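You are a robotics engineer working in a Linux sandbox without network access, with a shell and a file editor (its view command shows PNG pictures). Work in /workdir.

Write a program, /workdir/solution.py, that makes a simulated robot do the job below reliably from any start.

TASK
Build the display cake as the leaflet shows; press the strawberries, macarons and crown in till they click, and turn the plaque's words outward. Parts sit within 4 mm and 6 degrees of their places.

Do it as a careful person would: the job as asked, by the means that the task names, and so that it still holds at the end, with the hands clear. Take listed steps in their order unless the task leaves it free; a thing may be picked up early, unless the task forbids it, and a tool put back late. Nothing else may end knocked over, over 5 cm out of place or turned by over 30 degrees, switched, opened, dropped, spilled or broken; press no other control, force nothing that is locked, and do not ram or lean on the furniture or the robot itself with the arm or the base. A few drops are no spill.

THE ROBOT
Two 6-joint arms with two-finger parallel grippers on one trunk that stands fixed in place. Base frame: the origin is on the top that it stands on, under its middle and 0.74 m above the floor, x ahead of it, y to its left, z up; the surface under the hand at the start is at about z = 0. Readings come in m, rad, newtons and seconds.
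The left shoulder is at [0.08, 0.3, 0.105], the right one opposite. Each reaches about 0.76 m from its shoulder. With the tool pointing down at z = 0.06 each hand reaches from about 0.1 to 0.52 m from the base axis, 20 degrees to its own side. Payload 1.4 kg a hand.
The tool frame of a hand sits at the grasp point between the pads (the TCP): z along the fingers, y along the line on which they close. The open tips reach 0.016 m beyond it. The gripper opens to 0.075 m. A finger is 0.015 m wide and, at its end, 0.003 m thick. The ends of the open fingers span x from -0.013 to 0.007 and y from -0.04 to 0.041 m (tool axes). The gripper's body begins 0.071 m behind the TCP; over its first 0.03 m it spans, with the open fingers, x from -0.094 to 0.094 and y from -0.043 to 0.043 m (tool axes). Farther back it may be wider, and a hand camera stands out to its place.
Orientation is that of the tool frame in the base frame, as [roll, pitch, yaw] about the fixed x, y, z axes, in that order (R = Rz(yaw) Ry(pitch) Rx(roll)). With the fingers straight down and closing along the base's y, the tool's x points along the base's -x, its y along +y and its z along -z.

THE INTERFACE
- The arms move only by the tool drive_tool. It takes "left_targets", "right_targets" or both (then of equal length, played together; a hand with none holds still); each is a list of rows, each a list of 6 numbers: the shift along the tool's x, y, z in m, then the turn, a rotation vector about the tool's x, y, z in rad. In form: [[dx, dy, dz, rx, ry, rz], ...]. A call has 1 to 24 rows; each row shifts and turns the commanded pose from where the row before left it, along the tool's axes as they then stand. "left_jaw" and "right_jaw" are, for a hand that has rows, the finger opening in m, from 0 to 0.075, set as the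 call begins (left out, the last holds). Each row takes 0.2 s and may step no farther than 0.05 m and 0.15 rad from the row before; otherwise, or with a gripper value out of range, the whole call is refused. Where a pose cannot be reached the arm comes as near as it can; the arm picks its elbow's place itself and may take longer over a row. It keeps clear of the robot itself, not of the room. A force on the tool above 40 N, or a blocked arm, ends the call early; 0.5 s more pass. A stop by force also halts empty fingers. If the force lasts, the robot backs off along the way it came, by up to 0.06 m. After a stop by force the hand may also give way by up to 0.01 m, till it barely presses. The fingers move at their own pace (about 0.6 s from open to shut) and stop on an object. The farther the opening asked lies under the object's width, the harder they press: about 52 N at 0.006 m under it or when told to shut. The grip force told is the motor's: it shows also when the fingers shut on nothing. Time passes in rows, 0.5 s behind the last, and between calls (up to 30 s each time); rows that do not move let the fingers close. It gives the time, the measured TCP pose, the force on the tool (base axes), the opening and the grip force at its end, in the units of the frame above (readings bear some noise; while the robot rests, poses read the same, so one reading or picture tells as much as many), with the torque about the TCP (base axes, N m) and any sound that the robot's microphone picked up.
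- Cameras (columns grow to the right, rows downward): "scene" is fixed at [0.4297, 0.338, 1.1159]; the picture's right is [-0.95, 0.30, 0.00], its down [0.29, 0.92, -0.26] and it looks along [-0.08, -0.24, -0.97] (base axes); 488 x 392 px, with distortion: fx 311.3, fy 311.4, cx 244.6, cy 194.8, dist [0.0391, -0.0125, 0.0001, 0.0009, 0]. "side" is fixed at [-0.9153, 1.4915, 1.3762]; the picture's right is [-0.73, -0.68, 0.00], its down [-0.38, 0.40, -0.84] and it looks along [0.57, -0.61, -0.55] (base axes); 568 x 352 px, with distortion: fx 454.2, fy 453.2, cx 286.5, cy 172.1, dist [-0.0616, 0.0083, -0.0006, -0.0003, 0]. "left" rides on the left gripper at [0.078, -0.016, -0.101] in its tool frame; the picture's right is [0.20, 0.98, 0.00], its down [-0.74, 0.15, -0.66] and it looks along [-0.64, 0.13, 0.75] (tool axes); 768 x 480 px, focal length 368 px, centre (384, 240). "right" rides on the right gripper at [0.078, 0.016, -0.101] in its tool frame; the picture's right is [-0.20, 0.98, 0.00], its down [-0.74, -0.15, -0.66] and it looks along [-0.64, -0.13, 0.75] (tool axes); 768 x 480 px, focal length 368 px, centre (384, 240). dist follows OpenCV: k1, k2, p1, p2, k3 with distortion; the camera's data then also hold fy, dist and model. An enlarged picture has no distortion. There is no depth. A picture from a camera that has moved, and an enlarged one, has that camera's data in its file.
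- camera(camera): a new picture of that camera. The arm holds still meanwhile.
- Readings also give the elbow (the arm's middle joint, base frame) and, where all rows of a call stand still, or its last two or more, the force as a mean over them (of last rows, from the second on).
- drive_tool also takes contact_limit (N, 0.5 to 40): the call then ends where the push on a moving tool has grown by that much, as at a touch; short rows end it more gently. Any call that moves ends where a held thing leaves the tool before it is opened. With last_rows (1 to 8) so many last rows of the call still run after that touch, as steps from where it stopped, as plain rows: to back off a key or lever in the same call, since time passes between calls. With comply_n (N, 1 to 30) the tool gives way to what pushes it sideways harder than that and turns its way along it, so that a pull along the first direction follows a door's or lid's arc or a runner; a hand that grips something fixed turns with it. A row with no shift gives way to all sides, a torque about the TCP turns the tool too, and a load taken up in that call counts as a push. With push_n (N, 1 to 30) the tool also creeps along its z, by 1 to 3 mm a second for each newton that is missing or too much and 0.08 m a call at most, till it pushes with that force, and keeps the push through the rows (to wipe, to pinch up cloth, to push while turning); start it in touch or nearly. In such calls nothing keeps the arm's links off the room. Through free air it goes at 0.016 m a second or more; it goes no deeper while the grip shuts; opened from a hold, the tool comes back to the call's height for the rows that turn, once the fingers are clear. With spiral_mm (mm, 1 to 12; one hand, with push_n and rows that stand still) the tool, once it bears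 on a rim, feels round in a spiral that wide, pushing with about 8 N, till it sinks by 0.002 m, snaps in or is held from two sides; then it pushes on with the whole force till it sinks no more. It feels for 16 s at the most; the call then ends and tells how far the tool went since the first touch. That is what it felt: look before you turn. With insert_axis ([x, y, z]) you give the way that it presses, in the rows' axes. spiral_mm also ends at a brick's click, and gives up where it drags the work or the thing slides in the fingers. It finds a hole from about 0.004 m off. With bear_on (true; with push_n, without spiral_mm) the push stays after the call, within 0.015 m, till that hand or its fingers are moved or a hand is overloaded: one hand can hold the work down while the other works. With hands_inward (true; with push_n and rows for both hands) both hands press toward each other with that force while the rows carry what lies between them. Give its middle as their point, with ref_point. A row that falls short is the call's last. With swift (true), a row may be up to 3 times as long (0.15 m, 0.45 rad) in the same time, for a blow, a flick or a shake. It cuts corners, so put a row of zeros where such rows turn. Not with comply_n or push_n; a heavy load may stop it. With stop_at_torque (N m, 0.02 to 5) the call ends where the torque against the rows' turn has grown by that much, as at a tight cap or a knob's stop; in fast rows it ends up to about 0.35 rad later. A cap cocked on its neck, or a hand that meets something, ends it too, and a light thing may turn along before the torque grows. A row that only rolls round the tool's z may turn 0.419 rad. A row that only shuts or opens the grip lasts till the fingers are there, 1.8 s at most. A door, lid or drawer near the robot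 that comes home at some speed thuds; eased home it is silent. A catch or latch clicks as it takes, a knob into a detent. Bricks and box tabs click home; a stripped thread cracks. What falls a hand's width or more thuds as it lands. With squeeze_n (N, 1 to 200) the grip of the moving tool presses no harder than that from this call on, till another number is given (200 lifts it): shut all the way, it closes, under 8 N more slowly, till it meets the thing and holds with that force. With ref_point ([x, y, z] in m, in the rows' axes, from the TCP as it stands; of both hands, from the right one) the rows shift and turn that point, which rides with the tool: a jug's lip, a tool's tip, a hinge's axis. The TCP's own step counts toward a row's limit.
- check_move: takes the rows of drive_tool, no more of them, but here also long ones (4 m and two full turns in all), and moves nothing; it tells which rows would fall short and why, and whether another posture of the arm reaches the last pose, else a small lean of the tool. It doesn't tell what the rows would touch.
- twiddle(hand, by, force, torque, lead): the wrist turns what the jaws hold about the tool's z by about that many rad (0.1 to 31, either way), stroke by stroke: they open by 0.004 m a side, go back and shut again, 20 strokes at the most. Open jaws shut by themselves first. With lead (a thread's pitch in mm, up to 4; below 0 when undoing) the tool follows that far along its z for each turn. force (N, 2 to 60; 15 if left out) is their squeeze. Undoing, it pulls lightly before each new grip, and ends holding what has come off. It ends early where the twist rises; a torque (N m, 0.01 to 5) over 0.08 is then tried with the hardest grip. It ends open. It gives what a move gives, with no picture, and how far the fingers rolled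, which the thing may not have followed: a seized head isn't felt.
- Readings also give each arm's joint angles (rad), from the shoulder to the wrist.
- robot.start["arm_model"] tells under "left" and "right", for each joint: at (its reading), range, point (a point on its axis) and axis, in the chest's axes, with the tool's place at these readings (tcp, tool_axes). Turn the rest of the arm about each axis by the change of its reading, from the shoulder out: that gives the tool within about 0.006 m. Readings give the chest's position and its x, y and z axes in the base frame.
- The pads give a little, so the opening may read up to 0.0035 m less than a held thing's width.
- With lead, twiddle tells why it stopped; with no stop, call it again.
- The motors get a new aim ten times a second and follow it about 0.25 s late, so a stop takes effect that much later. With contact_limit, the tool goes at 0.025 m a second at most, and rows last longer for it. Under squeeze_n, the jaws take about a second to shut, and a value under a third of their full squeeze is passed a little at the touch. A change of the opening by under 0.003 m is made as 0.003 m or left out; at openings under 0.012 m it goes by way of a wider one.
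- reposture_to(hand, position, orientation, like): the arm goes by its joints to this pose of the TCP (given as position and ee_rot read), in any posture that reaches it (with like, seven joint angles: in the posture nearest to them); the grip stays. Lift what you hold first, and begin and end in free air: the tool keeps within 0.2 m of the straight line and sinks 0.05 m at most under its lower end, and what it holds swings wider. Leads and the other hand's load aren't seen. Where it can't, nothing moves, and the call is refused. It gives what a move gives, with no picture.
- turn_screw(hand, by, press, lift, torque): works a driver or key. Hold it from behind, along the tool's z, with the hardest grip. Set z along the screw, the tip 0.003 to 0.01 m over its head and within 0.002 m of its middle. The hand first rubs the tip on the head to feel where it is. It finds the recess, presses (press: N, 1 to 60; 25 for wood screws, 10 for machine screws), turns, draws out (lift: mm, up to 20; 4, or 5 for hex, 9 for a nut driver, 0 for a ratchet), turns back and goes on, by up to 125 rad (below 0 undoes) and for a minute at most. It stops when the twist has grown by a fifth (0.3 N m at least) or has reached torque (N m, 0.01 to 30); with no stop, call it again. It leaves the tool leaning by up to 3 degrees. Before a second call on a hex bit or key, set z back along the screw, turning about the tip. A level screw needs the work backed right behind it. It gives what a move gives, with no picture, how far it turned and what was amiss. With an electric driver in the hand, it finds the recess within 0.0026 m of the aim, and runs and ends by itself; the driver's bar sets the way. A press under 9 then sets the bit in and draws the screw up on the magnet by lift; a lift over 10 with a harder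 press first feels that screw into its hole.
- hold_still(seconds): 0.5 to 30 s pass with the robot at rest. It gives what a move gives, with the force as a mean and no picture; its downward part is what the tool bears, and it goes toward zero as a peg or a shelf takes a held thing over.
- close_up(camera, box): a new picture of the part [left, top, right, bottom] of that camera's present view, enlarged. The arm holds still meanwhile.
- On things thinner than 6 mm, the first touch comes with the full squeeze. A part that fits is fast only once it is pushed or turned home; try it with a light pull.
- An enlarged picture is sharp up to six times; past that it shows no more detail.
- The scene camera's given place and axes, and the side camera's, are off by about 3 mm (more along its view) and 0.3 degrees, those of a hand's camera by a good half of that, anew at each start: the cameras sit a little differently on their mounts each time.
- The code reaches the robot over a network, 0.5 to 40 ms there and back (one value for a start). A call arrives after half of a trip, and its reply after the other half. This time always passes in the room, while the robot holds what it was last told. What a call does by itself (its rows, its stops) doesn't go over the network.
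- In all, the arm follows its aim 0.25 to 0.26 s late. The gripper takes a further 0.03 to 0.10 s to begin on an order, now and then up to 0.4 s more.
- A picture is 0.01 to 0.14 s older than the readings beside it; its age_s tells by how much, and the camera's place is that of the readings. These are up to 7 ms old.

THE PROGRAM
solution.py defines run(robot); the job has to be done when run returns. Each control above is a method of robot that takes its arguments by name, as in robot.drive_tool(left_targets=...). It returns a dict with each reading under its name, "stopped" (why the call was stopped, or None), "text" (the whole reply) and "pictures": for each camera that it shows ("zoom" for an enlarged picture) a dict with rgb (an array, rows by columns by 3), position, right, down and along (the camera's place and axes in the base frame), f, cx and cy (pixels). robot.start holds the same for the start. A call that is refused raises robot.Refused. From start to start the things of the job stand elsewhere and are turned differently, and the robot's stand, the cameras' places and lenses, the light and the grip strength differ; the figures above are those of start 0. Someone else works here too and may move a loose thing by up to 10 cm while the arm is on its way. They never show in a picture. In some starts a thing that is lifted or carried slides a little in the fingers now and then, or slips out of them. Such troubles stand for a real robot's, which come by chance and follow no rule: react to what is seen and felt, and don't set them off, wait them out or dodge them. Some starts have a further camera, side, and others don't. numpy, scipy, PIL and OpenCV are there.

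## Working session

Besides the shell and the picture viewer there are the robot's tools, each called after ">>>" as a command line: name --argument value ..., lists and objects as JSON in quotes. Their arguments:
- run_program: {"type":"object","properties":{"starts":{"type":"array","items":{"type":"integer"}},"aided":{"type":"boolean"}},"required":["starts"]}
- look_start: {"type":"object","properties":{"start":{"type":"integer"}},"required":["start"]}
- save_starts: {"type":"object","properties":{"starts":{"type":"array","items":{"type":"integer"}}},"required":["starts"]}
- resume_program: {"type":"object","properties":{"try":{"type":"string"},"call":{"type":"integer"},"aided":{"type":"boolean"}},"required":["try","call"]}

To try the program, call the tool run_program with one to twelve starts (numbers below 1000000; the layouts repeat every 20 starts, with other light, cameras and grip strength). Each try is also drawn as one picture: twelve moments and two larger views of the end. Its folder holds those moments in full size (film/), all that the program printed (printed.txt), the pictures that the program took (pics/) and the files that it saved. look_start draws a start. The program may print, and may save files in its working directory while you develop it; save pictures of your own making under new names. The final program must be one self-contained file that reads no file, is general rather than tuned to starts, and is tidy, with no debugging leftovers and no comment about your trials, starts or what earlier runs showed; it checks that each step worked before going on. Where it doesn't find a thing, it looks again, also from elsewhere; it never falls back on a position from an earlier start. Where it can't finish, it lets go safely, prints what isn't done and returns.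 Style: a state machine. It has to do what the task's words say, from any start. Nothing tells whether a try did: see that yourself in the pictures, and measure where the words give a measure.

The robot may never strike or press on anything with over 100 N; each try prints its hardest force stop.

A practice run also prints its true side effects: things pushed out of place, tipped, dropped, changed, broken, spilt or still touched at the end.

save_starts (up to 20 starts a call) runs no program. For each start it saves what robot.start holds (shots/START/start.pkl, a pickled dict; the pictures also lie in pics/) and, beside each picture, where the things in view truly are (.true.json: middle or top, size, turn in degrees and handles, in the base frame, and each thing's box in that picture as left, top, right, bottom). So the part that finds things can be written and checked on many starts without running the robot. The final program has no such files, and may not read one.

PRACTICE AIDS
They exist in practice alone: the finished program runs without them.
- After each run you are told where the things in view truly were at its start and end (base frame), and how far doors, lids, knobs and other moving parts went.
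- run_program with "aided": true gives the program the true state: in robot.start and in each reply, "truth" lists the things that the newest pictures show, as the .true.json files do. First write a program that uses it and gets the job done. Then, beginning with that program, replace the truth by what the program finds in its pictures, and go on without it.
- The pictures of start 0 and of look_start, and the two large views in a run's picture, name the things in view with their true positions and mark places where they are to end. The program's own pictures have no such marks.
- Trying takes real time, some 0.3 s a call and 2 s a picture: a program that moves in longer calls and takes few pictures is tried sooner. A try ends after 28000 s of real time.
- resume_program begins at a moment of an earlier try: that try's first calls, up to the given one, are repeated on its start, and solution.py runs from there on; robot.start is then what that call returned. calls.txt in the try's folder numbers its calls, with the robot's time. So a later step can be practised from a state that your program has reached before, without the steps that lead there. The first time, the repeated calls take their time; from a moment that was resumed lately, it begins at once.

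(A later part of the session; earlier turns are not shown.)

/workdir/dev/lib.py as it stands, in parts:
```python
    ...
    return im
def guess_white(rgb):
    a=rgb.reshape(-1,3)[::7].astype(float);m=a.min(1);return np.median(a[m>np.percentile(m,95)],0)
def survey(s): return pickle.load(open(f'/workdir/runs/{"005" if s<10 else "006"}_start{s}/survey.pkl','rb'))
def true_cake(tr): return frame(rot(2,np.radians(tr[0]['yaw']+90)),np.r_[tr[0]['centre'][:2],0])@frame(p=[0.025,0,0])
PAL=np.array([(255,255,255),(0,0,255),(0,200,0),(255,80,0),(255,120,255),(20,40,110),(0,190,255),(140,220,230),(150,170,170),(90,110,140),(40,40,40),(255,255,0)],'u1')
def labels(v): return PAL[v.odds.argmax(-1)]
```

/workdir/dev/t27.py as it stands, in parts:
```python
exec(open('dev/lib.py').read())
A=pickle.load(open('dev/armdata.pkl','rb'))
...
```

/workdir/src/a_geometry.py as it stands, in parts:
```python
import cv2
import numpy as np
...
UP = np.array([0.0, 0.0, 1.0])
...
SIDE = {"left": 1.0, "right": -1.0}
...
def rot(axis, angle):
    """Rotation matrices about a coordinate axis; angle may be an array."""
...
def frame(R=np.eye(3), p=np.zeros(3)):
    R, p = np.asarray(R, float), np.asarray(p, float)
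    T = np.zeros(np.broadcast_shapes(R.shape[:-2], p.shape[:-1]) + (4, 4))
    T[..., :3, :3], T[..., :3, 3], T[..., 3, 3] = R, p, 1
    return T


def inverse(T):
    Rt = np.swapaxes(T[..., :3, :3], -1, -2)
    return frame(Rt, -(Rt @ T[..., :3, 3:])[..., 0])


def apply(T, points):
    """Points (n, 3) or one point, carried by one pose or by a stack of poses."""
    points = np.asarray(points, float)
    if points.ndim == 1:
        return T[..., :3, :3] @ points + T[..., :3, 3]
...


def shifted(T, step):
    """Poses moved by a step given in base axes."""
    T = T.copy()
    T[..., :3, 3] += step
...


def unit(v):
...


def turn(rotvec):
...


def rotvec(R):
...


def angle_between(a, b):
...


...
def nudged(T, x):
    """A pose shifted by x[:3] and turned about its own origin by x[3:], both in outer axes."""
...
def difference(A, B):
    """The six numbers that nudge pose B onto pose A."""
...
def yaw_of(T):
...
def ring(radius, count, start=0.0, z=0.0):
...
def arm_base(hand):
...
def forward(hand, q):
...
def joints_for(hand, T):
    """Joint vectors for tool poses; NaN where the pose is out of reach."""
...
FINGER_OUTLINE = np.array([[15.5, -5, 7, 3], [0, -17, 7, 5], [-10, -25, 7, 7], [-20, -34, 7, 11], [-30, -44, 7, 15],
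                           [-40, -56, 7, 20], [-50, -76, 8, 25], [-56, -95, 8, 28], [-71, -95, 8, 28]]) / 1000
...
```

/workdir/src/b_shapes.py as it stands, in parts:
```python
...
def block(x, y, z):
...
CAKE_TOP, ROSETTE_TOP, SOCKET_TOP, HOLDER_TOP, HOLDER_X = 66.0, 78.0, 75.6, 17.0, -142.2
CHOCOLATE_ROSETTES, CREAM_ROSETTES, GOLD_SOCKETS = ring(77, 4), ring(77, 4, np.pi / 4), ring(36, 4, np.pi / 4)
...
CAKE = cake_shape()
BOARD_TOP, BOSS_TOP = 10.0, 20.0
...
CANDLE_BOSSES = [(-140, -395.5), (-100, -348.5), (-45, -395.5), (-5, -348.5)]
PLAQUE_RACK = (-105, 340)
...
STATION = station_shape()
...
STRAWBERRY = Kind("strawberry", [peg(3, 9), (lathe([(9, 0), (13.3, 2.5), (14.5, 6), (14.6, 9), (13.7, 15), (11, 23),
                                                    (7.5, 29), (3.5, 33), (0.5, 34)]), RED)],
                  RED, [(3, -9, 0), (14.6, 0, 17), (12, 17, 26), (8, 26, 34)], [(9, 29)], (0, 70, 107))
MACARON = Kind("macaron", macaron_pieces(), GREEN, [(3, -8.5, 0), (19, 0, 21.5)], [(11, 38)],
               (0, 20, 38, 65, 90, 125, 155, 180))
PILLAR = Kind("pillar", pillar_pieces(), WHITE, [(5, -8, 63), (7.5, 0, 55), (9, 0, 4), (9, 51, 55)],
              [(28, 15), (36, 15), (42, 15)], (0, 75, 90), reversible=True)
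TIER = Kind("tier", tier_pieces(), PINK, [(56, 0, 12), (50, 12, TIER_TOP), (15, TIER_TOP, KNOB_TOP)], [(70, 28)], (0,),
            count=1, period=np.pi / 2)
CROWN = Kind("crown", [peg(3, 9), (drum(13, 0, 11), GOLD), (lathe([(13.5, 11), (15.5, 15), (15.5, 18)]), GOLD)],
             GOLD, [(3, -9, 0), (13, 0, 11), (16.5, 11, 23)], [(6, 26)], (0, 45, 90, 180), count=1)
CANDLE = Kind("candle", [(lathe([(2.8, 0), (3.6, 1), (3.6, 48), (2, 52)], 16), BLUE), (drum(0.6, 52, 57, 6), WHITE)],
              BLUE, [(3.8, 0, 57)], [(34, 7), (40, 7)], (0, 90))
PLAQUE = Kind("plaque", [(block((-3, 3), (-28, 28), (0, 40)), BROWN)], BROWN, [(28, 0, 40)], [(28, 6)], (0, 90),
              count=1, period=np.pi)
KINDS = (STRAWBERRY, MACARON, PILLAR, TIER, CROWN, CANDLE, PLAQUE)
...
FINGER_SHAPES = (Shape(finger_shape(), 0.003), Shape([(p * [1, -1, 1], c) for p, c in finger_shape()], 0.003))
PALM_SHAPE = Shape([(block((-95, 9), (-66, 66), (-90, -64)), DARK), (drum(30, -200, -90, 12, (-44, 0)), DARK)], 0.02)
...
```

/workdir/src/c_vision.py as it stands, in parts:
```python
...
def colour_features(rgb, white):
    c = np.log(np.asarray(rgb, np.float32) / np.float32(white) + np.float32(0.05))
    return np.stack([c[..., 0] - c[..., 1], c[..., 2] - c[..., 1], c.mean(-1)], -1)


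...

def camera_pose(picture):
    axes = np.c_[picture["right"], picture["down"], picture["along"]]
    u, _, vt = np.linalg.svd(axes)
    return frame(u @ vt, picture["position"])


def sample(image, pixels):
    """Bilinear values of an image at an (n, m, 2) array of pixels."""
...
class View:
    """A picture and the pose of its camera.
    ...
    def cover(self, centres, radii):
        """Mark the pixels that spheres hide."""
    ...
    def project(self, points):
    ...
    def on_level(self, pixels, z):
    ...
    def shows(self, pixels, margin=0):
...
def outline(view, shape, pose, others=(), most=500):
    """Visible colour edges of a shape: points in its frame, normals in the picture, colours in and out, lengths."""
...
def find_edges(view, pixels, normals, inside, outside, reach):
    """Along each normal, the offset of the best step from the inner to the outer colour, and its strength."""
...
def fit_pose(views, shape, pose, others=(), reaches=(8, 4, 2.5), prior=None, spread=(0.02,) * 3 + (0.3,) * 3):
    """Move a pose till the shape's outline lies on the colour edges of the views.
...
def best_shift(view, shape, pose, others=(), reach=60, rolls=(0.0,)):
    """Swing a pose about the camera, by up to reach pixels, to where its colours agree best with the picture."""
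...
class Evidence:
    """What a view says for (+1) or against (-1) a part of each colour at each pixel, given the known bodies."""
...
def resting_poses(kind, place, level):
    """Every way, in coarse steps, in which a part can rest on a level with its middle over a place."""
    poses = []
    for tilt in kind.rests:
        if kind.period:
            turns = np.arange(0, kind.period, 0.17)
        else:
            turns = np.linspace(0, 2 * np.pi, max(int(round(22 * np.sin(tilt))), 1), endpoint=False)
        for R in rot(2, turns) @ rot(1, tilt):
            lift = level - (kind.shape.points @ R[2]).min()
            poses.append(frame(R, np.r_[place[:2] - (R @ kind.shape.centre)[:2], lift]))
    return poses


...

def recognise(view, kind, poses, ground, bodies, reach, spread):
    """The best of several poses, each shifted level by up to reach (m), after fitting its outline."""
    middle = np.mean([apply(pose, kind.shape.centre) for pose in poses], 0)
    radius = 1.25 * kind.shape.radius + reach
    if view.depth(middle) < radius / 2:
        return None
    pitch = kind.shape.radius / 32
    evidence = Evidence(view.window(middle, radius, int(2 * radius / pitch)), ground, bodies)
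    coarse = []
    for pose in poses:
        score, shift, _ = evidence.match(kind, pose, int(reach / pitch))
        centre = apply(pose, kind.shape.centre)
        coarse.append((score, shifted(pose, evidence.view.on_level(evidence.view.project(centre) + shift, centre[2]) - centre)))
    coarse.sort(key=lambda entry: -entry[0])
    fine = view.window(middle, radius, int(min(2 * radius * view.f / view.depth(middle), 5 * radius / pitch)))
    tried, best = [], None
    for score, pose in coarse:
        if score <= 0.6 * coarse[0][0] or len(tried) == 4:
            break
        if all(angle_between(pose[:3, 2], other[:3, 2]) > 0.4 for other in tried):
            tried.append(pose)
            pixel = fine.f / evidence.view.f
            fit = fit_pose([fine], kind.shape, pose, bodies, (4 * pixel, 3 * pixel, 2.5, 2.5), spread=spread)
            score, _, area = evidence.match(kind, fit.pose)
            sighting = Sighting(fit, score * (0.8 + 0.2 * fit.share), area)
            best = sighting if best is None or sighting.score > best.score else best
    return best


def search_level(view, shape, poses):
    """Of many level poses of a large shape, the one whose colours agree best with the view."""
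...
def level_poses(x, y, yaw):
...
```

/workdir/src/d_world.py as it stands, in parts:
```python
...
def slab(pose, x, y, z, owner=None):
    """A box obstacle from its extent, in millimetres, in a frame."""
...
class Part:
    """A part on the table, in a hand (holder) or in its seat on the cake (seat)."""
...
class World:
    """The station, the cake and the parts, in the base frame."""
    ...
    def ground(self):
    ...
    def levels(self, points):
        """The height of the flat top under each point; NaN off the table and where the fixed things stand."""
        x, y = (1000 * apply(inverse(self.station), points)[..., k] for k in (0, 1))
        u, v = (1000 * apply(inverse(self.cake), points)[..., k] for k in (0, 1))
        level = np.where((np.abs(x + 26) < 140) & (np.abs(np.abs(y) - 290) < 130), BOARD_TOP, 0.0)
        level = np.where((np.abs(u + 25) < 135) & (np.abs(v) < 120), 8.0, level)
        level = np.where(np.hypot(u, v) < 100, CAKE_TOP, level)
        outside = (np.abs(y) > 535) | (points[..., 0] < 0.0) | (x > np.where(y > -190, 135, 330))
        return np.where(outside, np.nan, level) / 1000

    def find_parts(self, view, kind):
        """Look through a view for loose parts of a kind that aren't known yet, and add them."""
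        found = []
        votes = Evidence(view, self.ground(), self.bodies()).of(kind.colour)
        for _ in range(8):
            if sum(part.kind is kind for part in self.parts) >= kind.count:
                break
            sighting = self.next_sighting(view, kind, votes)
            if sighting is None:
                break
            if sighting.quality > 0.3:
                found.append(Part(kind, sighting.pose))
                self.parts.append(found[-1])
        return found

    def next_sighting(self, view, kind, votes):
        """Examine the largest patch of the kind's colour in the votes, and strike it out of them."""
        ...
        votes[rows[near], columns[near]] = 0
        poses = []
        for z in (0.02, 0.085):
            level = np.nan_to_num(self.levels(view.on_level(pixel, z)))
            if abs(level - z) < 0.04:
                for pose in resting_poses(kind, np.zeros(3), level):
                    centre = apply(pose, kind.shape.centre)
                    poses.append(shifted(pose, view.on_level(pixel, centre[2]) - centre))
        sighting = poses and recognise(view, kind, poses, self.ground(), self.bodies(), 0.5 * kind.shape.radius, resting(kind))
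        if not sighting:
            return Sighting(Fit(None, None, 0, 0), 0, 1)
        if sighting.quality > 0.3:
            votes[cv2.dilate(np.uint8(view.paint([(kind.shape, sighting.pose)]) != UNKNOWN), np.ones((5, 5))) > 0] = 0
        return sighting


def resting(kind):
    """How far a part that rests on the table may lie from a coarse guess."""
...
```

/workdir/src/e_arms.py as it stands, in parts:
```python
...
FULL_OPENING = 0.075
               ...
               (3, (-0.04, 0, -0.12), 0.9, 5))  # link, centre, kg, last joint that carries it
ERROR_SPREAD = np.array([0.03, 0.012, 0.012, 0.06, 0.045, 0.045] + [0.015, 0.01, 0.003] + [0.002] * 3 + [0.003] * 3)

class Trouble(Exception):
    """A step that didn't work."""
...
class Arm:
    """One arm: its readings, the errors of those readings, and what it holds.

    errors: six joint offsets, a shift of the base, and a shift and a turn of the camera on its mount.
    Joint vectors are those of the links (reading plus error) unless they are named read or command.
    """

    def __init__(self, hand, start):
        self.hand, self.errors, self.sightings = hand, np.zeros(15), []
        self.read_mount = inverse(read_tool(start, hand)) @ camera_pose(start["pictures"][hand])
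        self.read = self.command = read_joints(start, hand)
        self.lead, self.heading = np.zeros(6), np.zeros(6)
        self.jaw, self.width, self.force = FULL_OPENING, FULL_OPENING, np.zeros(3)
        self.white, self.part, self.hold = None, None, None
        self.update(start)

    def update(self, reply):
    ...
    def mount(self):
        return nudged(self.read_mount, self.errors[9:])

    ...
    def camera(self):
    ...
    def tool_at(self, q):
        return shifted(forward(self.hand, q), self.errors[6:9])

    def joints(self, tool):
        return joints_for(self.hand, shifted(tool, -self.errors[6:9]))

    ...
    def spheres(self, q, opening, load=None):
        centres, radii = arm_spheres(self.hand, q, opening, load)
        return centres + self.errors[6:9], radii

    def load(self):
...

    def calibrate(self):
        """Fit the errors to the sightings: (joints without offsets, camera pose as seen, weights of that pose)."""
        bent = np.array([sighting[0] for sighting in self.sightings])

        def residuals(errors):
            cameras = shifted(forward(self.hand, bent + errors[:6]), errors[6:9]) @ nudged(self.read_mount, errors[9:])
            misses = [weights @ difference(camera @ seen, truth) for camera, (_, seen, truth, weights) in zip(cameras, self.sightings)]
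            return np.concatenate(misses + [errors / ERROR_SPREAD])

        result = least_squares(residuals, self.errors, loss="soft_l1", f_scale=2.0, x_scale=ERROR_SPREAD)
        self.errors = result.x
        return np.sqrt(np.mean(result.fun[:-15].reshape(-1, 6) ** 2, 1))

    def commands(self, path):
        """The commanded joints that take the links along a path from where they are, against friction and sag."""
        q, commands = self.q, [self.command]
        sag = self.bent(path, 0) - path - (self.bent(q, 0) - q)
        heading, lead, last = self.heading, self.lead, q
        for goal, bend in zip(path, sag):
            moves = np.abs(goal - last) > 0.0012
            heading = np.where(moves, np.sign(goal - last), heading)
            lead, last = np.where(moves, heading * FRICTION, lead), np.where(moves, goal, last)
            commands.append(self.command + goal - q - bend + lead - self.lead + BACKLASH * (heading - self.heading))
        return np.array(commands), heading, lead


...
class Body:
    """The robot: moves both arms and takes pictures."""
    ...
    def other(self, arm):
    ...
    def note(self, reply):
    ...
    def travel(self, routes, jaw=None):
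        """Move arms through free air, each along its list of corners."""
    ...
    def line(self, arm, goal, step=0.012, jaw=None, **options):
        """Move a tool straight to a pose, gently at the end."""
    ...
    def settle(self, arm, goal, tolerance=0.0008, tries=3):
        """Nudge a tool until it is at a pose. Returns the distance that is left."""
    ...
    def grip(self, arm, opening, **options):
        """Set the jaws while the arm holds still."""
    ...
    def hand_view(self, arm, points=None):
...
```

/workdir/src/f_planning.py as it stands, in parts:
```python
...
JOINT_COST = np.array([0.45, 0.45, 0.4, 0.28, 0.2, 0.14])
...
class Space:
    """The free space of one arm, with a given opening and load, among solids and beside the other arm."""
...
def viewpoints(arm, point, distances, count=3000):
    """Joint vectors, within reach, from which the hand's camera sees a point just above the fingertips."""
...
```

```bash
cd /workdir; python3 - <<'EOF'
s=open('src/e_arms.py').read()
s=s.replace("ERROR_SPREAD = np.array([0.03, 0.012, 0.012, 0.06, 0.045, 0.045] + [0.015, 0.01, 0.003] + [0.002] * 3 + [0.003] * 3)",
"ERROR_SPREAD = np.array([30, 10, 10, 60, 45, 45] + [15, 12, 4] + [12, 12] + [2, 2, 2, 3, 3, 3]) / 1000")
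s=s.replace("errors: six joint offsets, a shift of the base, and a shift and a turn of the camera on its mount.","errors: six joint offsets, a shift and a tilt of the base, and a shift and a turn of the camera on its mount.")
s=s.replace("self.hand, self.errors, self.sightings = hand, np.zeros(15), []","self.hand, self.errors, self.base, self.sightings = hand, np.zeros(17), np.eye(4), []")
s=s.replace("nudged(self.read_mount, self.errors[9:])","nudged(self.read_mount, self.errors[11:])")
s=s.replace("return shifted(forward(self.hand, q), self.errors[6:9])","return self.base @ forward(self.hand, q)")
s=s.replace("joints_for(self.hand, shifted(tool, -self.errors[6:9]))","joints_for(self.hand, inverse(self.base) @ tool)")
s=s.replace("return centres + self.errors[6:9], radii","return apply(self.base, centres), radii")
a=s.index("    def calibrate");b=s.index("    def commands")
s=s[:a]+'''    def sight(self, view, fit, pose):
        """Note that a thing whose pose is known was fitted in a view of this hand's camera."""
        spread = 4 * np.linalg.inv(fit.information + np.eye(6)) + np.diag([0.0005] * 3 + [0.002] * 3) ** 2
        weights = np.linalg.cholesky(np.linalg.inv(spread)).T
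        self.sightings.append((self.bent(self.read, self.heading), inverse(view.pose) @ fit.pose, pose, weights))

    def calibrate(self):
        """Fit the errors to the sightings. Returns how far off each of them stays, in deviations."""
        bent = np.array([sighting[0] for sighting in self.sightings])

        def residuals(errors):
            self.errors, self.base = errors, frame(turn([errors[9], errors[10], 0]), errors[6:9])
            cameras = self.tool_at(bent + errors[:6]) @ self.mount
            misses = [weights @ difference(camera @ seen, pose) for camera, (_, seen, pose, weights) in zip(cameras, self.sightings)]
            return np.concatenate(misses + [errors / ERROR_SPREAD])

        best = least_squares(residuals, self.errors, loss="soft_l1", f_scale=2.0, x_scale=ERROR_SPREAD).x
        return np.sqrt(np.mean(residuals(best)[:-len(best)].reshape(-1, 6) ** 2, 1))

'''+s[b:]
open('src/e_arms.py','w').write(s)

s=open('src/c_vision.py').read()
s=s.replace('''    c = np.log(np.asarray(rgb, np.float32) / np.float32(white) + np.float32(0.05))
''','''    c = rgb / np.float32(white)
    c = np.log(np.where(rgb > 248, c.max(-1, keepdims=True), c) + np.float32(0.05))  # a clipped channel is the brightest
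''')
s=s.replace('''def camera_pose(picture):''','''def guess_white(rgb):
    pixels = np.reshape(rgb, (-1, 3))[::5].astype(float)
    return 0.95 * np.median(pixels[pixels.min(1) >= np.percentile(pixels.min(1), 96)], 0)


def icing_white(view, cake):
    """The colour of the cake's icing in a view, allowing for clipped pixels; None if too little of it shows."""
    points = apply(cake, np.vstack([ring(r, 40, z=CAKE_TOP) for r in (8, 15, 53, 57, 95)]) / 1000)
    pixels = view.project(points[~view.hidden(points, [(CAKE, cake)])])
    if len(pixels) < 25:
        return None
    rgb = sample(view.rgb, pixels[None])[0] + 1
    rgb = rgb[rgb[:, 2] >= np.percentile(rgb[:, 2], 15)]
    unclipped = rgb[rgb.max(1) <= max(245, np.percentile(rgb.max(1), 10))]
    return np.median(unclipped / unclipped[:, 2:], 0) * np.median(rgb[:, 2])


def camera_pose(picture):''')
open('src/c_vision.py','w').write(s)

s=open('src/b_shapes.py').read()
s=s.replace("[(9, 29)], (0, 70, 107))","[(9, 29)], (0, 90, 107))").replace("(0, 20, 38, 65, 90, 125, 155, 180))","(0, 38, 90, 155, 180))").replace("(0, 75, 90), reversible","(0, 88), reversible")
s=s.replace("[(6, 26)], (0, 45, 90, 180)","[(13, 31)], (0, 45, 90, 180)")
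open('src/b_shapes.py','w').write(s)
s=open('dev/lib.py').read()
a=s.index('def guess_white');b=s.index('def survey')
open('dev/lib.py','w').write(s[:a]+s[b:])

s=open('src/d_world.py').read()
s=s.replace('''        found = []
        votes = Evidence(view, self.ground(), self.bodies()).of(kind.colour)
        for _ in range(8):
            if sum(part.kind is kind for part in self.parts) >= kind.count:
                break
            sighting = self.next_sighting(view, kind, votes)
            if sighting is None:
                break
            if sighting.quality > 0.3:
                found.append(Part(kind, sighting.pose))
                self.parts.append(found[-1])
        return found
''','''        for x, y in {CANDLE: CANDLE_BOSSES, PLAQUE: [PLAQUE_RACK]}.get(kind, []):
            pose = self.station @ frame(p=np.array([x, y, BOARD_TOP]) / 1000)
            if self.missing(kind) and view.shows(view.project(pose[:3, 3]), 10) and all(
                    np.linalg.norm(part.pose[:3, 3] - pose[:3, 3]) > 0.015 for part in self.parts):
                sighting = recognise(view, kind, [pose], self.ground(), self.bodies(), 0.004, (0.003,) * 3 + (0.03,) * 3)
                if sighting and sighting.quality > 0.1:
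                    self.parts.append(Part(kind, sighting.pose))
        if self.missing(kind):
            votes = Evidence(view, self.ground(), self.bodies()).of(kind.colour).copy()
            for _ in range(8):
                sighting = self.missing(kind) and self.next_sighting(view, kind, votes)
                if not sighting:
                    break
                if sighting.quality > 0.3:
                    self.parts.append(Part(kind, sighting.pose))

    def missing(self, kind):
        return kind.count - sum(part.kind is kind for part in self.parts)

    def resting_near(self, view, kind, pixel):
        """The coarse poses at rest of a part whose middle shows at a pixel."""
        poses = resting_poses(kind, np.zeros(3), 0.0)
        centres, found = np.array([apply(pose, kind.shape.centre) for pose in poses]), []
        for level in (0.0, BOARD_TOP / 1000, CAKE_TOP / 1000):
            places = np.array([view.on_level(pixel, level + centre[2]) for centre in centres])
            fits = np.abs(self.levels(places[:, None] + ring(0.004, 4)) - level) < 0.003
            found += [shifted(pose, place - centre) for pose, place, centre, ok in zip(poses, places, centres, fits.any(1)) if ok]
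        return found
''')
a=s.index("        poses = []\n        for z in (0.02");b=s.index("        sighting = poses and")
s=s[:a]+"        poses = self.resting_near(view, kind, pixel)\n"+s[b:]
s=s.replace("outside = (np.abs(y) > 535)","outside = (np.abs(y) > 525)")
open('src/d_world.py','w').write(s)
EOF
cat >> src/f_planning.py <<'EOF'


PAD = np.vstack([FINGER_OUTLINE[:, [1, 0]], FINGER_OUTLINE[::-1, [2, 0]]]).astype(np.float32)
FINGERTIP, JAW_SLACK, HOVER = 0.0155, 0.013, 0.045


def hold_angle(hold):
    """The angle from the fingers to a held part's foot; positive where the foot points to the camera's side."""
    return np.arctan2(-hold[..., 0, 2], -hold[..., 2, 2])


class Holds:
    """The ways to hold a part: its poses in the tool's frame, the widths of the grip, and their merit for placing."""

    def __init__(self, kind, poses=None, widths=None):
        self.kind = kind
        if poses is None:
            poses, widths = zip(*self.candidates())
        self.poses, self.widths = np.array(poses), np.array(widths)
        self.angles = hold_angle(self.poses)
        self.depths = FINGERTIP - apply(self.poses, np.array([0, 0, kind.grips[0, 0]]))[:, 2]
        self.merits = -np.interp(np.degrees(self.angles), [-180, -90, -60, -30, 0, 20, 45, 70, 95, 180],
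                                 [30, 12, 6, 4, 1.5, 0, 0, 2, 6, 30])

    def candidates(self):
        spins = {TIER: (np.pi / 8, 3 * np.pi / 8), PLAQUE: (0, np.pi)}.get(self.kind, (0,))
        for (z, width), depth, angle, spin in itertools.product(self.kind.grips, (0.0065, 0.011), np.radians(np.arange(-180, 180, 10)), spins):
            R = rot(1, angle + np.pi) @ rot(2, spin + np.pi / 2)
            yield frame(R, [0.0015 - 0.4 * depth, 0, FINGERTIP - depth] - R[:, 2] * z), width

    def tools(self, pose):
        """Tool poses (hold, variant) for a part at a pose, over the turns that leave the part the same."""
        count = {TIER: 4, PLAQUE: 1}.get(self.kind, 36)
        variants = pose @ frame(rot(2, 2 * np.pi * np.arange(count) / count))
        return variants[None] @ inverse(self.poses)[:, None]


def flipped(kind, pose):
    return pose @ frame(rot(0, np.pi), [0, 0, kind.low + kind.high])


def rate_descents(arm, holds, tools, solids, wanted=None, least=0.0015):
    """The merit of coming straight down to each tool pose with the jaws a little open; -inf where it can't be done."""
    merits = np.full(tools.shape[:2], -np.inf)
    q = arm.joints(np.stack([shifted(tools, UP * z) for z in (0, 0.008, 0.02, HOVER)]))
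    room = arm.room(q).min(0)
    for width in np.unique(holds.widths):
        chosen = (room > 0.04) & (holds.widths == width)[:, None] & (True if wanted is None else wanted[:, None])
        space, gaps = Space(arm, solids, width + JAW_SLACK), np.where(chosen, 0.012, -1.0)
        for step, spare in zip(q, (0, 0.0005, 0.001, 0.003)):
            chosen = gaps > least
            gaps[chosen] = np.minimum(gaps[chosen], space.gaps(step[chosen], 0.015) - spare)
        chosen = gaps > least
        merits[chosen] = (-np.interp(gaps, [0, 0.002, 0.004, 0.007, 0.012], [12, 6, 2.5, 0.8, 0])
                          - np.interp(room, [0, 0.1, 0.3], [4, 1, 0]) - 1.5 * (1 + tools[..., 2, 2]))[chosen]
    return merits
EOF
sed -i 's/^import cv2/import itertools\n\nimport cv2/' src/a_geometry.py
cat > src/g_looking.py <<'EOF'


# ---------------------------------------------------------------- looking

AREAS = {"left": ((-250, 140), (110, 530)), "right": ((-200, 290), (-530, -110)), "middle": ((-200, 125), (-150, 150))}
HOME_AREA = {STRAWBERRY: "left", MACARON: "left", CROWN: "left", PLAQUE: "left", PILLAR: "right", TIER: "right", CANDLE: "right"}
FOLDS = [(-0.3, 1.7, 0.9), (-0.9, 1.9, 1.0), (-1.3, 2.2, 1.0), (-0.9, 1.3, 1.2)]


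def around(point, radius):
    return point + radius * np.vstack([np.eye(3), -np.eye(3)])


class Eyes:
    """Finds the cake and the parts with the cameras, and keeps the world up to date."""

    def __init__(self, body, world):
        self.body, self.world = body, world
        pictures = body.robot.start["pictures"]
        self.poses = {name: camera_pose(pictures[name]) for name in ("scene", "side") if name in pictures}
        self.whites = {name: guess_white(pictures[name]["rgb"]) for name in self.poses}

    def fixed_view(self, camera, points=None, picture=None):
        """A view of a fixed camera, with the robot's own parts marked as covered."""
        picture = picture or self.body.picture(camera, self.poses[camera], points)
        given = camera_pose(self.body.robot.start["pictures"][camera])
        view = View(picture, self.poses[camera] @ inverse(given) @ camera_pose(picture), self.whites[camera])
        for arm in self.body.arms.values():
            centres, radii = arm.spheres(arm.q, arm.width, arm.load())
            view.cover(centres, radii + (0.008 if arm.sightings else 0.016))
            view.cover(arm_base(arm.hand) - np.outer([-0.03, 0.02, 0.07], UP), [0.055] * 3)
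        view.cover(np.linspace((0, 0, 0.02), (-0.19, 0, 0.6), 15), np.r_[0.06, 0.05, [0.035] * 13])
        return view

    def area_points(self, area):
        return apply(self.world.station, block(*AREAS[area], (0, 60)) / 1000)

    def find_layout(self, view):
        """Find the station and the cake, coarsely, in a whole view."""
        world = self.world
        world.station = search_level(view, STATION, level_poses(np.arange(0.15, 0.52, 0.012), np.arange(-0.24, 0.25, 0.012),
                                                                np.arange(-0.4, 0.41, 0.04)))
        self.find_cake_coarsely(view)

    def find_cake_coarsely(self, view):
        steps = np.arange(-0.15, 0.151, 0.006)
        self.world.cake = search_level(view, CAKE, self.world.station @ level_poses(steps, steps, np.arange(-0.5, 0.51, 0.05)))

    def park(self, arms, points, solids=None):
        """Move arms to where they hide the fewest of some points from the scene camera."""
        eye = self.poses["scene"][:3, 3]
        rays, solids = unit(points - eye), solids or self.world.solids()
        for arm in arms:
            q = np.array([(yaw * SIDE[arm.hand], *fold, 0, 0) for yaw in (0, 0.6, 1.1, 1.55, 2.0) for fold in FOLDS])
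            space = Space(arm, solids, FULL_OPENING, arm.load(), self.body.other(arm))
            q = np.vstack([q[space.gaps(q, 0.06) > 0.035], arm.q])
            centres, radii = arm.spheres(q, arm.width, arm.load())
            along = (centres - eye) @ rays.T
            hidden = np.any(np.sum((centres - eye) ** 2, -1)[..., None] - along ** 2 < (radii[:, None] + 0.015) ** 2, 1)
            for best in np.argsort(hidden.mean(1) + 0.02 * np.linalg.norm((q - arm.q) * JOINT_COST, axis=1))[:4]:
                route = [] if best == len(q) - 1 else space.route(arm.q, q[best], 0.03)
                if route is not None:
                    if route:
                        self.body.travel({arm: route})
                    break

    def table_points(self, areas=tuple(AREAS)):
        grids = [np.meshgrid(np.linspace(*AREAS[area][0], 9), np.linspace(*AREAS[area][1], 9), 20.0) for area in areas]
        return apply(self.world.station, np.vstack([np.stack(grid, -1).reshape(-1, 3) for grid in grids]) / 1000)

    def fix_cake(self, camera="scene", anchor=False):
        """Fit the cake in an enlarged view. With anchor the camera's height is corrected too. Returns the view."""
        world = self.world
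        view = self.fixed_view(camera, apply(world.cake, block((-170, 120), (-130, 130), (0, 80)) / 1000))
        others = [(part.kind.shape, part.pose) for part in world.parts if part.seat is not None]
        start = best_shift(view, CAKE, world.cake, others, 40, np.arange(-0.12, 0.13, 0.04))
        for _ in range(2):
            fit = fit_pose([view], CAKE, start, others, (8, 5, 3, 2.5), world.cake, (0.05, 0.05, 0.01 if anchor else 0.0005, 0.003, 0.003, 0.2))
            white = icing_white(view, fit.pose) if anchor and fit.share > 0.3 else None
            if white is not None:
                view.white = self.whites[camera] = white
            start = fit.pose
        if fit.share < 0.3 or fit.count < 60:
            raise Trouble("the cake doesn't show")
        world.cake = frame(rot(2, yaw_of(fit.pose)), fit.pose[:3, 3] * [1, 1, 0])
        if anchor:
            correction = world.cake @ inverse(fit.pose)
            self.poses[camera], view.pose = correction @ self.poses[camera], correction @ view.pose
        return view

    def first_survey(self):
        world, arms = self.world, self.body.arms.values()
        self.find_layout(self.fixed_view("scene", picture=self.body.robot.start["pictures"]["scene"]))
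        unknown_parts = [slab(world.station, (-260, 300), (-530, 530), (0, 92))]
        self.park(arms, self.table_points(), world.solids() + unknown_parts)
        self.find_layout(self.fixed_view("scene"))
        views = {"middle": self.fix_cake(anchor=True)}
        views.update({area: self.fixed_view("scene", self.area_points(area)) for area in ("left", "right")})
        fit = fit_pose(list(views.values()), STATION, world.station, world.bodies(), (16, 10, 6, 4, 2.5),
                       spread=(0.02, 0.02, 0.0003, 0.001, 0.001, 0.05))
        world.station = frame(rot(2, yaw_of(fit.pose)), fit.pose[:3, 3] * [1, 1, 0])
        self.search(views)

    def search(self, views):
        for kind in (TIER, STRAWBERRY, MACARON, CANDLE, PLAQUE, CROWN, PILLAR):
            for area in sorted(views, key=lambda name: name != HOME_AREA[kind]):
                self.world.find_parts(views[area], kind)

    def calibrate(self, arm, count=6):
        """Learn an arm's errors by looking at the cake from unlike postures."""
        world = self.world
        q = viewpoints(arm, apply(world.cake, [-0.02, 0, 0.06]), (0.2, 0.33))
        space = Space(arm, world.solids(), FULL_OPENING, None, self.body.other(arm))
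        q = q[space.gaps(q, 0.06) > 0.039]
        visited, whites, misses = [arm.q], [], []
        arm.white = guess_white(self.body.robot.start["pictures"][arm.hand]["rgb"])
        for attempt in range(2 * count):
            if len(arm.sightings) >= count and max(misses) < 3:
                return
            goal = q[np.argmax(cdist(q, visited).min(1))]
            visited.append(goal)
            route = space.route(arm.q, goal, 0.03)
            if route is None:
                continue
            self.body.travel({arm: route}, FULL_OPENING)
            view = self.body.hand_view(arm)
            if not whites:
                view.white = guess_white(view.rgb)
            pose = best_shift(view, CAKE, world.cake, (), 60 if len(arm.sightings) < 3 else 20, np.arange(-0.1, 0.11, 0.05))
            for reaches in ((14, 10, 6, 4), (4, 2.5, 2.5)):
                fit = fit_pose([view], CAKE, pose, (), reaches, spread=(0.05,) * 3 + (0.2,) * 3)
                pose, white = fit.pose, icing_white(view, fit.pose) if fit.share > 0.3 else None
                view.white = view.white if white is None else white
            if fit.share > 0.45 and fit.count > 150:
                whites.append(view.white)
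                arm.white = np.median(whites, 0)
                arm.sight(view, fit, world.cake)
                misses = arm.calibrate()
                if len(misses) > 3 and misses.max() > 4:
                    del arm.sightings[misses.argmax()]
                    misses = arm.calibrate()
        if len(arm.sightings) < 4:
            raise Trouble(f"the {arm.hand} camera doesn't find the cake")

    def cake_from_hand(self, arm):
        """The cake's pose as this hand's camera sees it now, or None where it isn't at its known place."""
        view, world = self.body.hand_view(arm), self.world
        others = world.bodies()[1:] + ([(arm.part.kind.shape, arm.tool @ arm.hold)] if arm.part else [])
        fit = fit_pose([view], CAKE, world.cake, others, (9, 6, 4, 2.5), spread=(0.003,) * 3 + (0.005, 0.005, 0.01))
        return fit.pose if fit.share > 0.35 and fit.count > 40 else None

    def part_from_hand(self, arm, part):
        """Look at a loose part from close by. Returns the sighting, or None where it isn't there."""
        world, kind = self.world, part.kind
        view = self.body.hand_view(arm, around(part.middle, kind.shape.radius + 0.015))
        poses = [part.pose] + world.resting_near(view, kind, view.project(part.middle))
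        sighting = recognise(view, kind, poses, world.ground(), world.bodies(part), 0.01, resting(kind))
        return sighting if sighting and sighting.quality > 0.25 else None

    def part_in_hand(self, arm):
        """Look at what a hand holds. Returns the sighting, in the tool's frame, or None where it isn't there."""
        kind, tool = arm.part.kind, arm.tool
        view = self.body.hand_view(arm, around(apply(tool @ arm.hold, kind.shape.centre), kind.shape.radius + 0.008))
        view.pose = inverse(tool) @ view.pose
        pinch = np.array([-0.002, 0, 0.006])
        poses = [frame(R, pinch - R @ pinch) @ arm.hold for R in rot(1, [0, -0.45, 0.45, -0.9, 0.9])]
        bodies = [(shape, inverse(tool) @ pose) for shape, pose in self.world.bodies()]
        sighting = recognise(view, kind, poses, [], bodies, 0.005, (0.003, 0.0012, 0.003, 0.04, 0.15, 0.04), level=False)
        return sighting if sighting and sighting.quality > 0.2 else None
EOF
python3 - <<'EOF'
s=open('/workdir/src/c_vision.py').read()
s=s.replace('''def recognise(view, kind, poses, ground, bodies, reach, spread):
    """The best of several poses, each shifted level by up to reach (m), after fitting its outline."""''','''def recognise(view, kind, poses, ground, bodies, reach, spread, level=True):
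    """The best of several poses after fitting its outline; each may shift by reach (m), level or across the view."""''')
s=s.replace('''        coarse.append((score, shifted(pose, evidence.view.on_level(evidence.view.project(centre) + shift, centre[2]) - centre)))
''','''        pixel = evidence.view.project(centre) + shift
        moved = (evidence.view.on_level(pixel, centre[2]) if level
                 else view.eye + evidence.view.rays(pixel) * np.linalg.norm(centre - view.eye))
        coarse.append((score, shifted(pose, moved - centre)))
''')
open('/workdir/src/c_vision.py','w').write(s)
EOF
cat > dev/debug.py <<'EOF'


# ======== DEV ONLY
import pickle,time,traceback
np.set_printoptions(precision=1,suppress=True,linewidth=220)
DBG=dict(n=0,body=None,t0=time.time())
def mm(x): return np.round(np.asarray(x)*1000,1)
def say(*a): print('[%4.0f]'%DBG['body'].reply['t'],*a,flush=True)
def _draw(view,items,others=()):
    im=np.ascontiguousarray(np.clip(view.rgb[...,::-1],0,255)).astype('u1')
    for shape,pose in items:
        pts,n,i,o=outline(view,shape,pose,others,400)
        if not len(pts): continue
        px=view.project(apply(pose,pts));off,st=find_edges(view,px,n,i,o,3)
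        for p,of,s in zip(px,off,st):
            cv2.circle(im,(int(round(p[0])),int(round(p[1]))),1,(255,0,0) if s>0.25 and abs(of)<1.5 else (255,0,255),-1)
    return im
def dump(tag,view,items,extra=None):
    DBG['n']+=1;name='d%03d_%s'%(DBG['n'],tag)
    cv2.imwrite(name+'.jpg',_draw(view,items))
    names={id(k.shape):k.name for k in KINDS};names.update({id(CAKE):'cake',id(STATION):'station',id(FINGER_SHAPES[0]):'f0',id(FINGER_SHAPES[1]):'f1',id(PALM_SHAPE):'palm'})
    pickle.dump(dict(rgb=view.rgb.astype('u1'),f=view.f,centre=view.centre,pose=view.pose,white=view.white,covered=np.packbits(view.covered),screens=[(names.get(id(s)),T) for s,T in view.screens],items=[(names.get(id(s)),T) for s,T in items],extra=extra,truth=DBG['body'].robot.last_truth,
        bodies=[(names.get(id(s)),T) for s,T in DBG['world'].bodies()],station=DBG['world'].station),open(name+'.pkl','wb'))
    return name
class Spy:
    def __init__(s,robot): s._r=robot;s.last_truth=robot.start.get('truth');s.log=open('log.txt','w')
    def __getattr__(s,k):
        f=getattr(s._r,k)
        if not callable(f) or k=='Refused': return f
        def g(**kw):
            r=f(**kw)
            if r.get('truth'): s.last_truth=r['truth']
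            if k not in('camera','close_up'):
                s.log.write('%s %s\n%s\n'%(k,{a:(len(b) if 'targets' in a else b) for a,b in kw.items()},' | '.join(l for l in r['text'].split('\n') if not any(w in l for w in('joint angles','elbow','chest','ee_rot','truth')))));s.log.flush()
            return r
        return g
_B=Body.__init__
def _binit(self,robot): _B(self,Spy(robot));DBG['body']=self
Body.__init__=_binit
_W=World.__init__
def _winit(self): _W(self);DBG['world']=self
World.__init__=_winit
_hv=Body.hand_view
def _hand_view(self,arm,points=None):
    DBG['view']=_hv(self,arm,points);return DBG['view']
Body.hand_view=_hand_view
def tilt(T): return round(float(np.degrees(angle_between(T[:3,2],UP))))
def truth_of(kind,pose):
    L=[t for t in DBG['body'].robot.last_truth or [] if kind.name in t['name']]
    if not L: return ''
    c=apply(pose,kind.shape.centre);t=min(L,key=lambda t:np.linalg.norm(c-t['centre']))
    ck=[k for k in DBG['body'].robot.start['truth'] if 'display' in k['name']][0]
    off=apply(DBG['cake0'],[-0.025,0,0.039])-ck['centre']
    return 'TRUE err %s tilt %d/%d'%(mm(c-off-t['centre']),tilt(pose),t['tilt'])
_fs=Eyes.first_survey
def _first(self):
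    _fs(self);DBG['cake0']=self.world.cake
    say('survey',{k.name:self.world.missing(k) for k in KINDS if self.world.missing(k)},'cake',mm(self.world.cake[:2,3]),'tilts',[(p.kind.name[:2],tilt(p.pose)) for p in self.world.parts if p.kind not in(CANDLE,TIER,PLAQUE)])
Eyes.first_survey=_first
_ca=Eyes.calibrate
def _cal(self,arm,*a):
    _ca(self,arm,*a);say('calib',arm.hand,mm(arm.errors).round(),arm.calibrate(),arm.white)
Eyes.calibrate=_cal
_pf=Eyes.part_from_hand
def _pfh(self,arm,part):
    s=_pf(self,arm,part);n=dump('look_'+part.kind.name,DBG['view'],[(part.kind.shape,s.pose if s else part.pose)],dict(prior=part.pose))
    say(n,'NONE' if s is None else 'q %.2f sh %.2f moved %s turned %.0f %s'%(s.quality,s.fit.share,mm(apply(s.pose,part.kind.shape.centre)-part.middle),np.degrees(angle_between(s.pose[:3,2],part.pose[:3,2])),truth_of(part.kind,s.pose)))
    return s
Eyes.part_from_hand=_pfh
_pi=Eyes.part_in_hand
def _pih(self,arm):
    s=_pi(self,arm);k=arm.part.kind;n=dump('held_'+k.name,DBG['view'],[(k.shape,s.pose if s else arm.hold)],dict(prior=arm.hold,tool=arm.tool,width=arm.width))
    say(n,'NONE' if s is None else 'q %.2f sh %.2f moved %s angle %.0f->%.0f axis %s %s'%(s.quality,s.fit.share,mm(apply(s.pose,k.shape.centre)-apply(arm.hold,k.shape.centre)),np.degrees(hold_angle(arm.hold)),np.degrees(hold_angle(s.pose)),np.degrees(s.pose[1,2]).round(1),truth_of(k,arm.tool@s.pose)))
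    return s
Eyes.part_in_hand=_pih
_cf=Eyes.cake_from_hand
def _cfh(self,arm):
    p=_cf(self,arm);n=dump('cake',DBG['view'],[(CAKE,self.world.cake if p is None else p)])
    say(n,'NONE' if p is None else mm(difference(p,self.world.cake)));return p
Eyes.cake_from_hand=_cfh
EOF
cat > dev/exp1.py <<'EOF'

def run(robot):
    body=Body(robot);world=World();eyes=Eyes(body,world);robot=body.robot
    eyes.first_survey()
    arm=body.arms['left'];eyes.calibrate(arm)
    def go(goal,load=None,jaw=None):
        r=Space(arm,world.solids(),max(arm.width,jaw or 0),arm.load(),body.other(arm)).route(arm.q,arm.joints(goal))
        if r is None: raise Trouble('no route')
        body.travel({arm:r},jaw)
    def brief(r): return [l for l in r['text'].split('\n') if not any(w in l for w in('joint angles','elbow','chest','ee_rot','truth','right_'))]
    n=0
    for kind,seats in ((STRAWBERRY,CREAM_ROSETTES),(MACARON,CHOCOLATE_ROSETTES)):
        free=[frame(p=(s+[0,0,ROSETTE_TOP])/1000) for s in seats];H=Holds(kind)
        for part in [p for p in world.parts if p.kind is kind]:
          try:
            def plan():
                T=H.tools(part.pose);pm=rate_descents(arm,H,T,world.solids([part]));ok=np.isfinite(pm).any(1)
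                pl=np.array([rate_descents(arm,H,H.tools(world.cake@s),world.solids(),ok).max(1) for s in free])
                tot=pm.max(1)+pl.max(0)+H.merits+(H.depths>0.008)*1.0;i=tot.argmax()
                return tot[i],i,T[i,pm[i].argmax()],pl[:,i].argmax()
            t=time.time();score,i,T,si=plan()
            say('PLAN',kind.name,tilt(part.pose),'score %.1f angle %.0f tool tilt %d'%(score,np.degrees(H.angles[i]),180-tilt(T)),'%.1fs'%(time.time()-t))
            if not np.isfinite(score): continue
            go(shifted(T,UP*HOVER),jaw=H.widths[i]+JAW_SLACK+0.01)
            s=eyes.part_from_hand(arm,part)
            if s is None: continue
            part.pose=s.pose;Ts=H.tools(part.pose)[i];T=Ts[np.argmin([np.linalg.norm(rotvec(x[:3,:3]@T[:3,:3].T)) for x in Ts])]
            body.line(arm,shifted(T,UP*0.035),jaw=H.widths[i]+JAW_SLACK);say('err',mm(difference(arm.tool,shifted(T,UP*0.035))))
            st=body.line(arm,T);say('at grasp',st,mm(difference(arm.tool,T)));body.settle(arm,T,0.001,2);say('settled',mm(difference(arm.tool,T)))
            body.grip(arm,0);say('width',mm(arm.width),body.reply['left_finger_force'],arm.force,mm(difference(arm.tool,T)))
            arm.part,arm.hold,part.holder=part,H.poses[i],arm
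            body.line(arm,shifted(T,UP*HOVER));say('lifted',mm(arm.width))
            s=eyes.part_in_hand(arm)
            if s is None: raise Trouble('lost')
            arm.hold=s.pose;G=Holds(kind,[arm.hold],[arm.width]);seat=free.pop(si)
            Ts=G.tools(world.cake@seat);m=rate_descents(arm,G,Ts,world.solids());T=Ts[0,m[0].argmax()];say('place merit',m.max(),'tool tilt',180-tilt(T))
            go(shifted(T,UP*HOVER));body.line(arm,shifted(T,UP*0.018))
            c=eyes.cake_from_hand(arm);s=eyes.part_in_hand(arm);arm.hold=s.pose
            Ts=c@seat@frame(rot(2,np.arange(0,6.28,0.01)))@inverse(arm.hold);T=Ts[np.argmin(np.linalg.norm(rotvec(Ts[:,:3,:3]@T[:3,:3].T),axis=1))]
            def off(): return mm(apply(inverse(c@seat)@arm.tool@arm.hold,[0,0,kind.low])-[0,0,kind.low])
            say('settle',mm(body.settle(arm,shifted(T,UP*0.012),0.0005)),off(),arm.force)
            for z in (8,5,2,-1,-4,-7,-10,-14):
                arm_before=arm.tool
                if z==8: body.line(arm,shifted(T,UP*0.008))
                else:
                    R=forward('left',arm.command);d=R[:3,:3].T@(-UP*(0.003 if z>-14 else 0.004))
                    body.note(robot.drive_tool(left_targets=[list(d)+[0,0,0]]));arm.command=joints_for('left',R@frame(p=d))
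                say('  z',z,off(),arm.force,body.reply['stopped'],[l for l in brief(body.reply) if not l.startswith(('left_','t:'))])
            body.grip(arm,arm.width+JAW_SLACK);say('opened',off(),arm.force)
            part.pose,part.holder,part.seat,arm.part=world.cake@seat,None,seat,None
            body.line(arm,shifted(T,UP*HOVER));s=eyes.part_from_hand(arm,part)
          except Trouble as e: say('TROUBLE',e);return
    eyes.park([arm],eyes.table_points())
EOF
cat > dev/mk.sh <<'EOF'
#!/bin/sh
cd /workdir; cat src/*.py dev/debug.py "$@" > solution.py; python3 -m py_compile solution.py
EOF
chmod +x dev/mk.sh; dev/mk.sh dev/exp1.py; python3 dev/t24.py | cut -c1-260
```

```text
0 1.8s 19 [1.1 0.9 0.3 0.8] pillar [ -0.  -5. -10.] tilt 0/0; strawberry [-2.  1.  0.] tilt 91/107
1 3.2s 17 [1.8 1.9 0.6 0.5] plaque [174. 218. -10.] tilt 0/0; strawberry [-1. -2.  2.] tilt 91/106; macaron [ 4.  2. -1.] tilt 29/0
2 3.0s 18 [1.2 1.1 0.6 0.6] tier [ 1. -5. -4.] tilt 0/0; NONE greeting plaque; strawberry [-2. -0.  2.] tilt 89/106
3 1.6s 19 [0.5 0.7 0.5 0.6] strawberry [-1. -1.  0.] tilt 89/107; macaron [ 0.  6. -3.] tilt 33/0
4 1.8s 19 [0.7 0.6 0.5 0.5] strawberry [-1.  1.  2.] tilt 89/106; macaron [ 1.  6. -1.] tilt 37/0; macaron [-0.  4. -1.] tilt 28/0
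5 2.0s 19 [0.6 1.7 0.9 0.9] pillar [  1.  -6. -10.] tilt 0/0; plaque [198. 194. -10.] tilt 0/0
6 1.7s 19 [1.  1.7 1.4 0.6] pillar [ 1.  1. -6.] tilt 88/87; pillar [  3.   0. -10.] tilt 1/0; pillar [  1.  -2. -11.] tilt 0/0; plaque [ 78. 214. -10.] tilt 0/0; macaron [ 4.  6. -1.] tilt 40/0; macaron [ 5.  7. -1.] tilt 43/0
7 1.7s 19 [0.7 0.8 0.8 1.5] strawberry [-0. -0.  1.] tilt 91/106; macaron [-4.  6. -3.] tilt 32/0
8 1.7s 19 [1.3 0.4 0.6 0.7] strawberry [-2. -0. -0.] tilt 92/107
9 3.2s 12 [44.6 35.3  0.7  2.8] pillar [-64. -25. -27.] tilt 90/0; pillar [-34. 193. -27.] tilt 90/0; pillar [-63. 134. -27.] tilt 90/0; pillar [ 43. 256.  10.] tilt 90/90; NONE upper tier; candle [-89.   5.  -1.] tilt 0/0; candle [-46.  50.  -1.] tilt 0/0; ca
10 2.1s 18 [1.  1.6 0.9 1. ] plaque [202. 197. -10.] tilt 1/0; macaron [ 5.  2. -1.] tilt 33/0; strawberry [-1. -1.  0.] tilt 91/107; macaron [  4.  -1. -10.] tilt 10/0
11 1.7s 19 [1.2 1.  0.5 0.7] macaron [-0. -0. -4.] tilt 31/160; macaron [ 0.  5. -1.] tilt 35/0
12 1.9s 19 [1.  0.5 0.7 1.4] 
13 2.0s 18 [2.  0.9 0.6 0.7] candle [33. 51. -1.] tilt 1/0; strawberry [ 1. -0.  1.] tilt 90/107; macaron [-1.  4. -1.] tilt 35/0; macaron [-2.  4. -1.] tilt 35/0; macaron [-3.  5. -1.] tilt 31/0
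15 1.7s 19 [1.4 1.6 0.9 0.4] strawberry [-2.  1.  1.] tilt 90/107; macaron [-2.  3.  2.] tilt 2/38; strawberry [-2.  0.  1.] tilt 91/106
16 1.8s 19 [1.4 0.4 0.5 0.9] plaque [ 79. 212. -10.] tilt 0/0; macaron [ 0.  4. -1.] tilt 27/0; strawberry [-0. -0.  0.] tilt 91/107
17 1.7s 19 [1.1 1.2 0.5 1.5] plaque [-81. 199. -11.] tilt 1/0; macaron [-1.  6. -1.] tilt 38/0; macaron [ 1.  6. -3.] tilt 35/0
18 2.0s 16 [2.4 1.4 0.6 4. ] candle [-40. -52.  -1.] tilt 4/0; candle [ 54. -42.  -1.] tilt 4/0; candle [89.  9. -1.] tilt 4/0; strawberry [ 1.  1. -0.] tilt 92/107; macaron [-1.  6. -1.] tilt 38/0; macaron [-1.  8. -3.] tilt 42/0
19 2.0s 17 [1.4 0.7 0.7 1.5] pillar [ -2.   2. -10.] tilt 1/0; candle [ 51. -49.  -1.] tilt 0/0; candle [93. -3. -1.] tilt 0/0; strawberry [-1. -1.  1.] tilt 91/106; macaron [ 29. -64.  -3.] tilt 37/0; macaron [-0.  6. -1.] tilt 37/0
```

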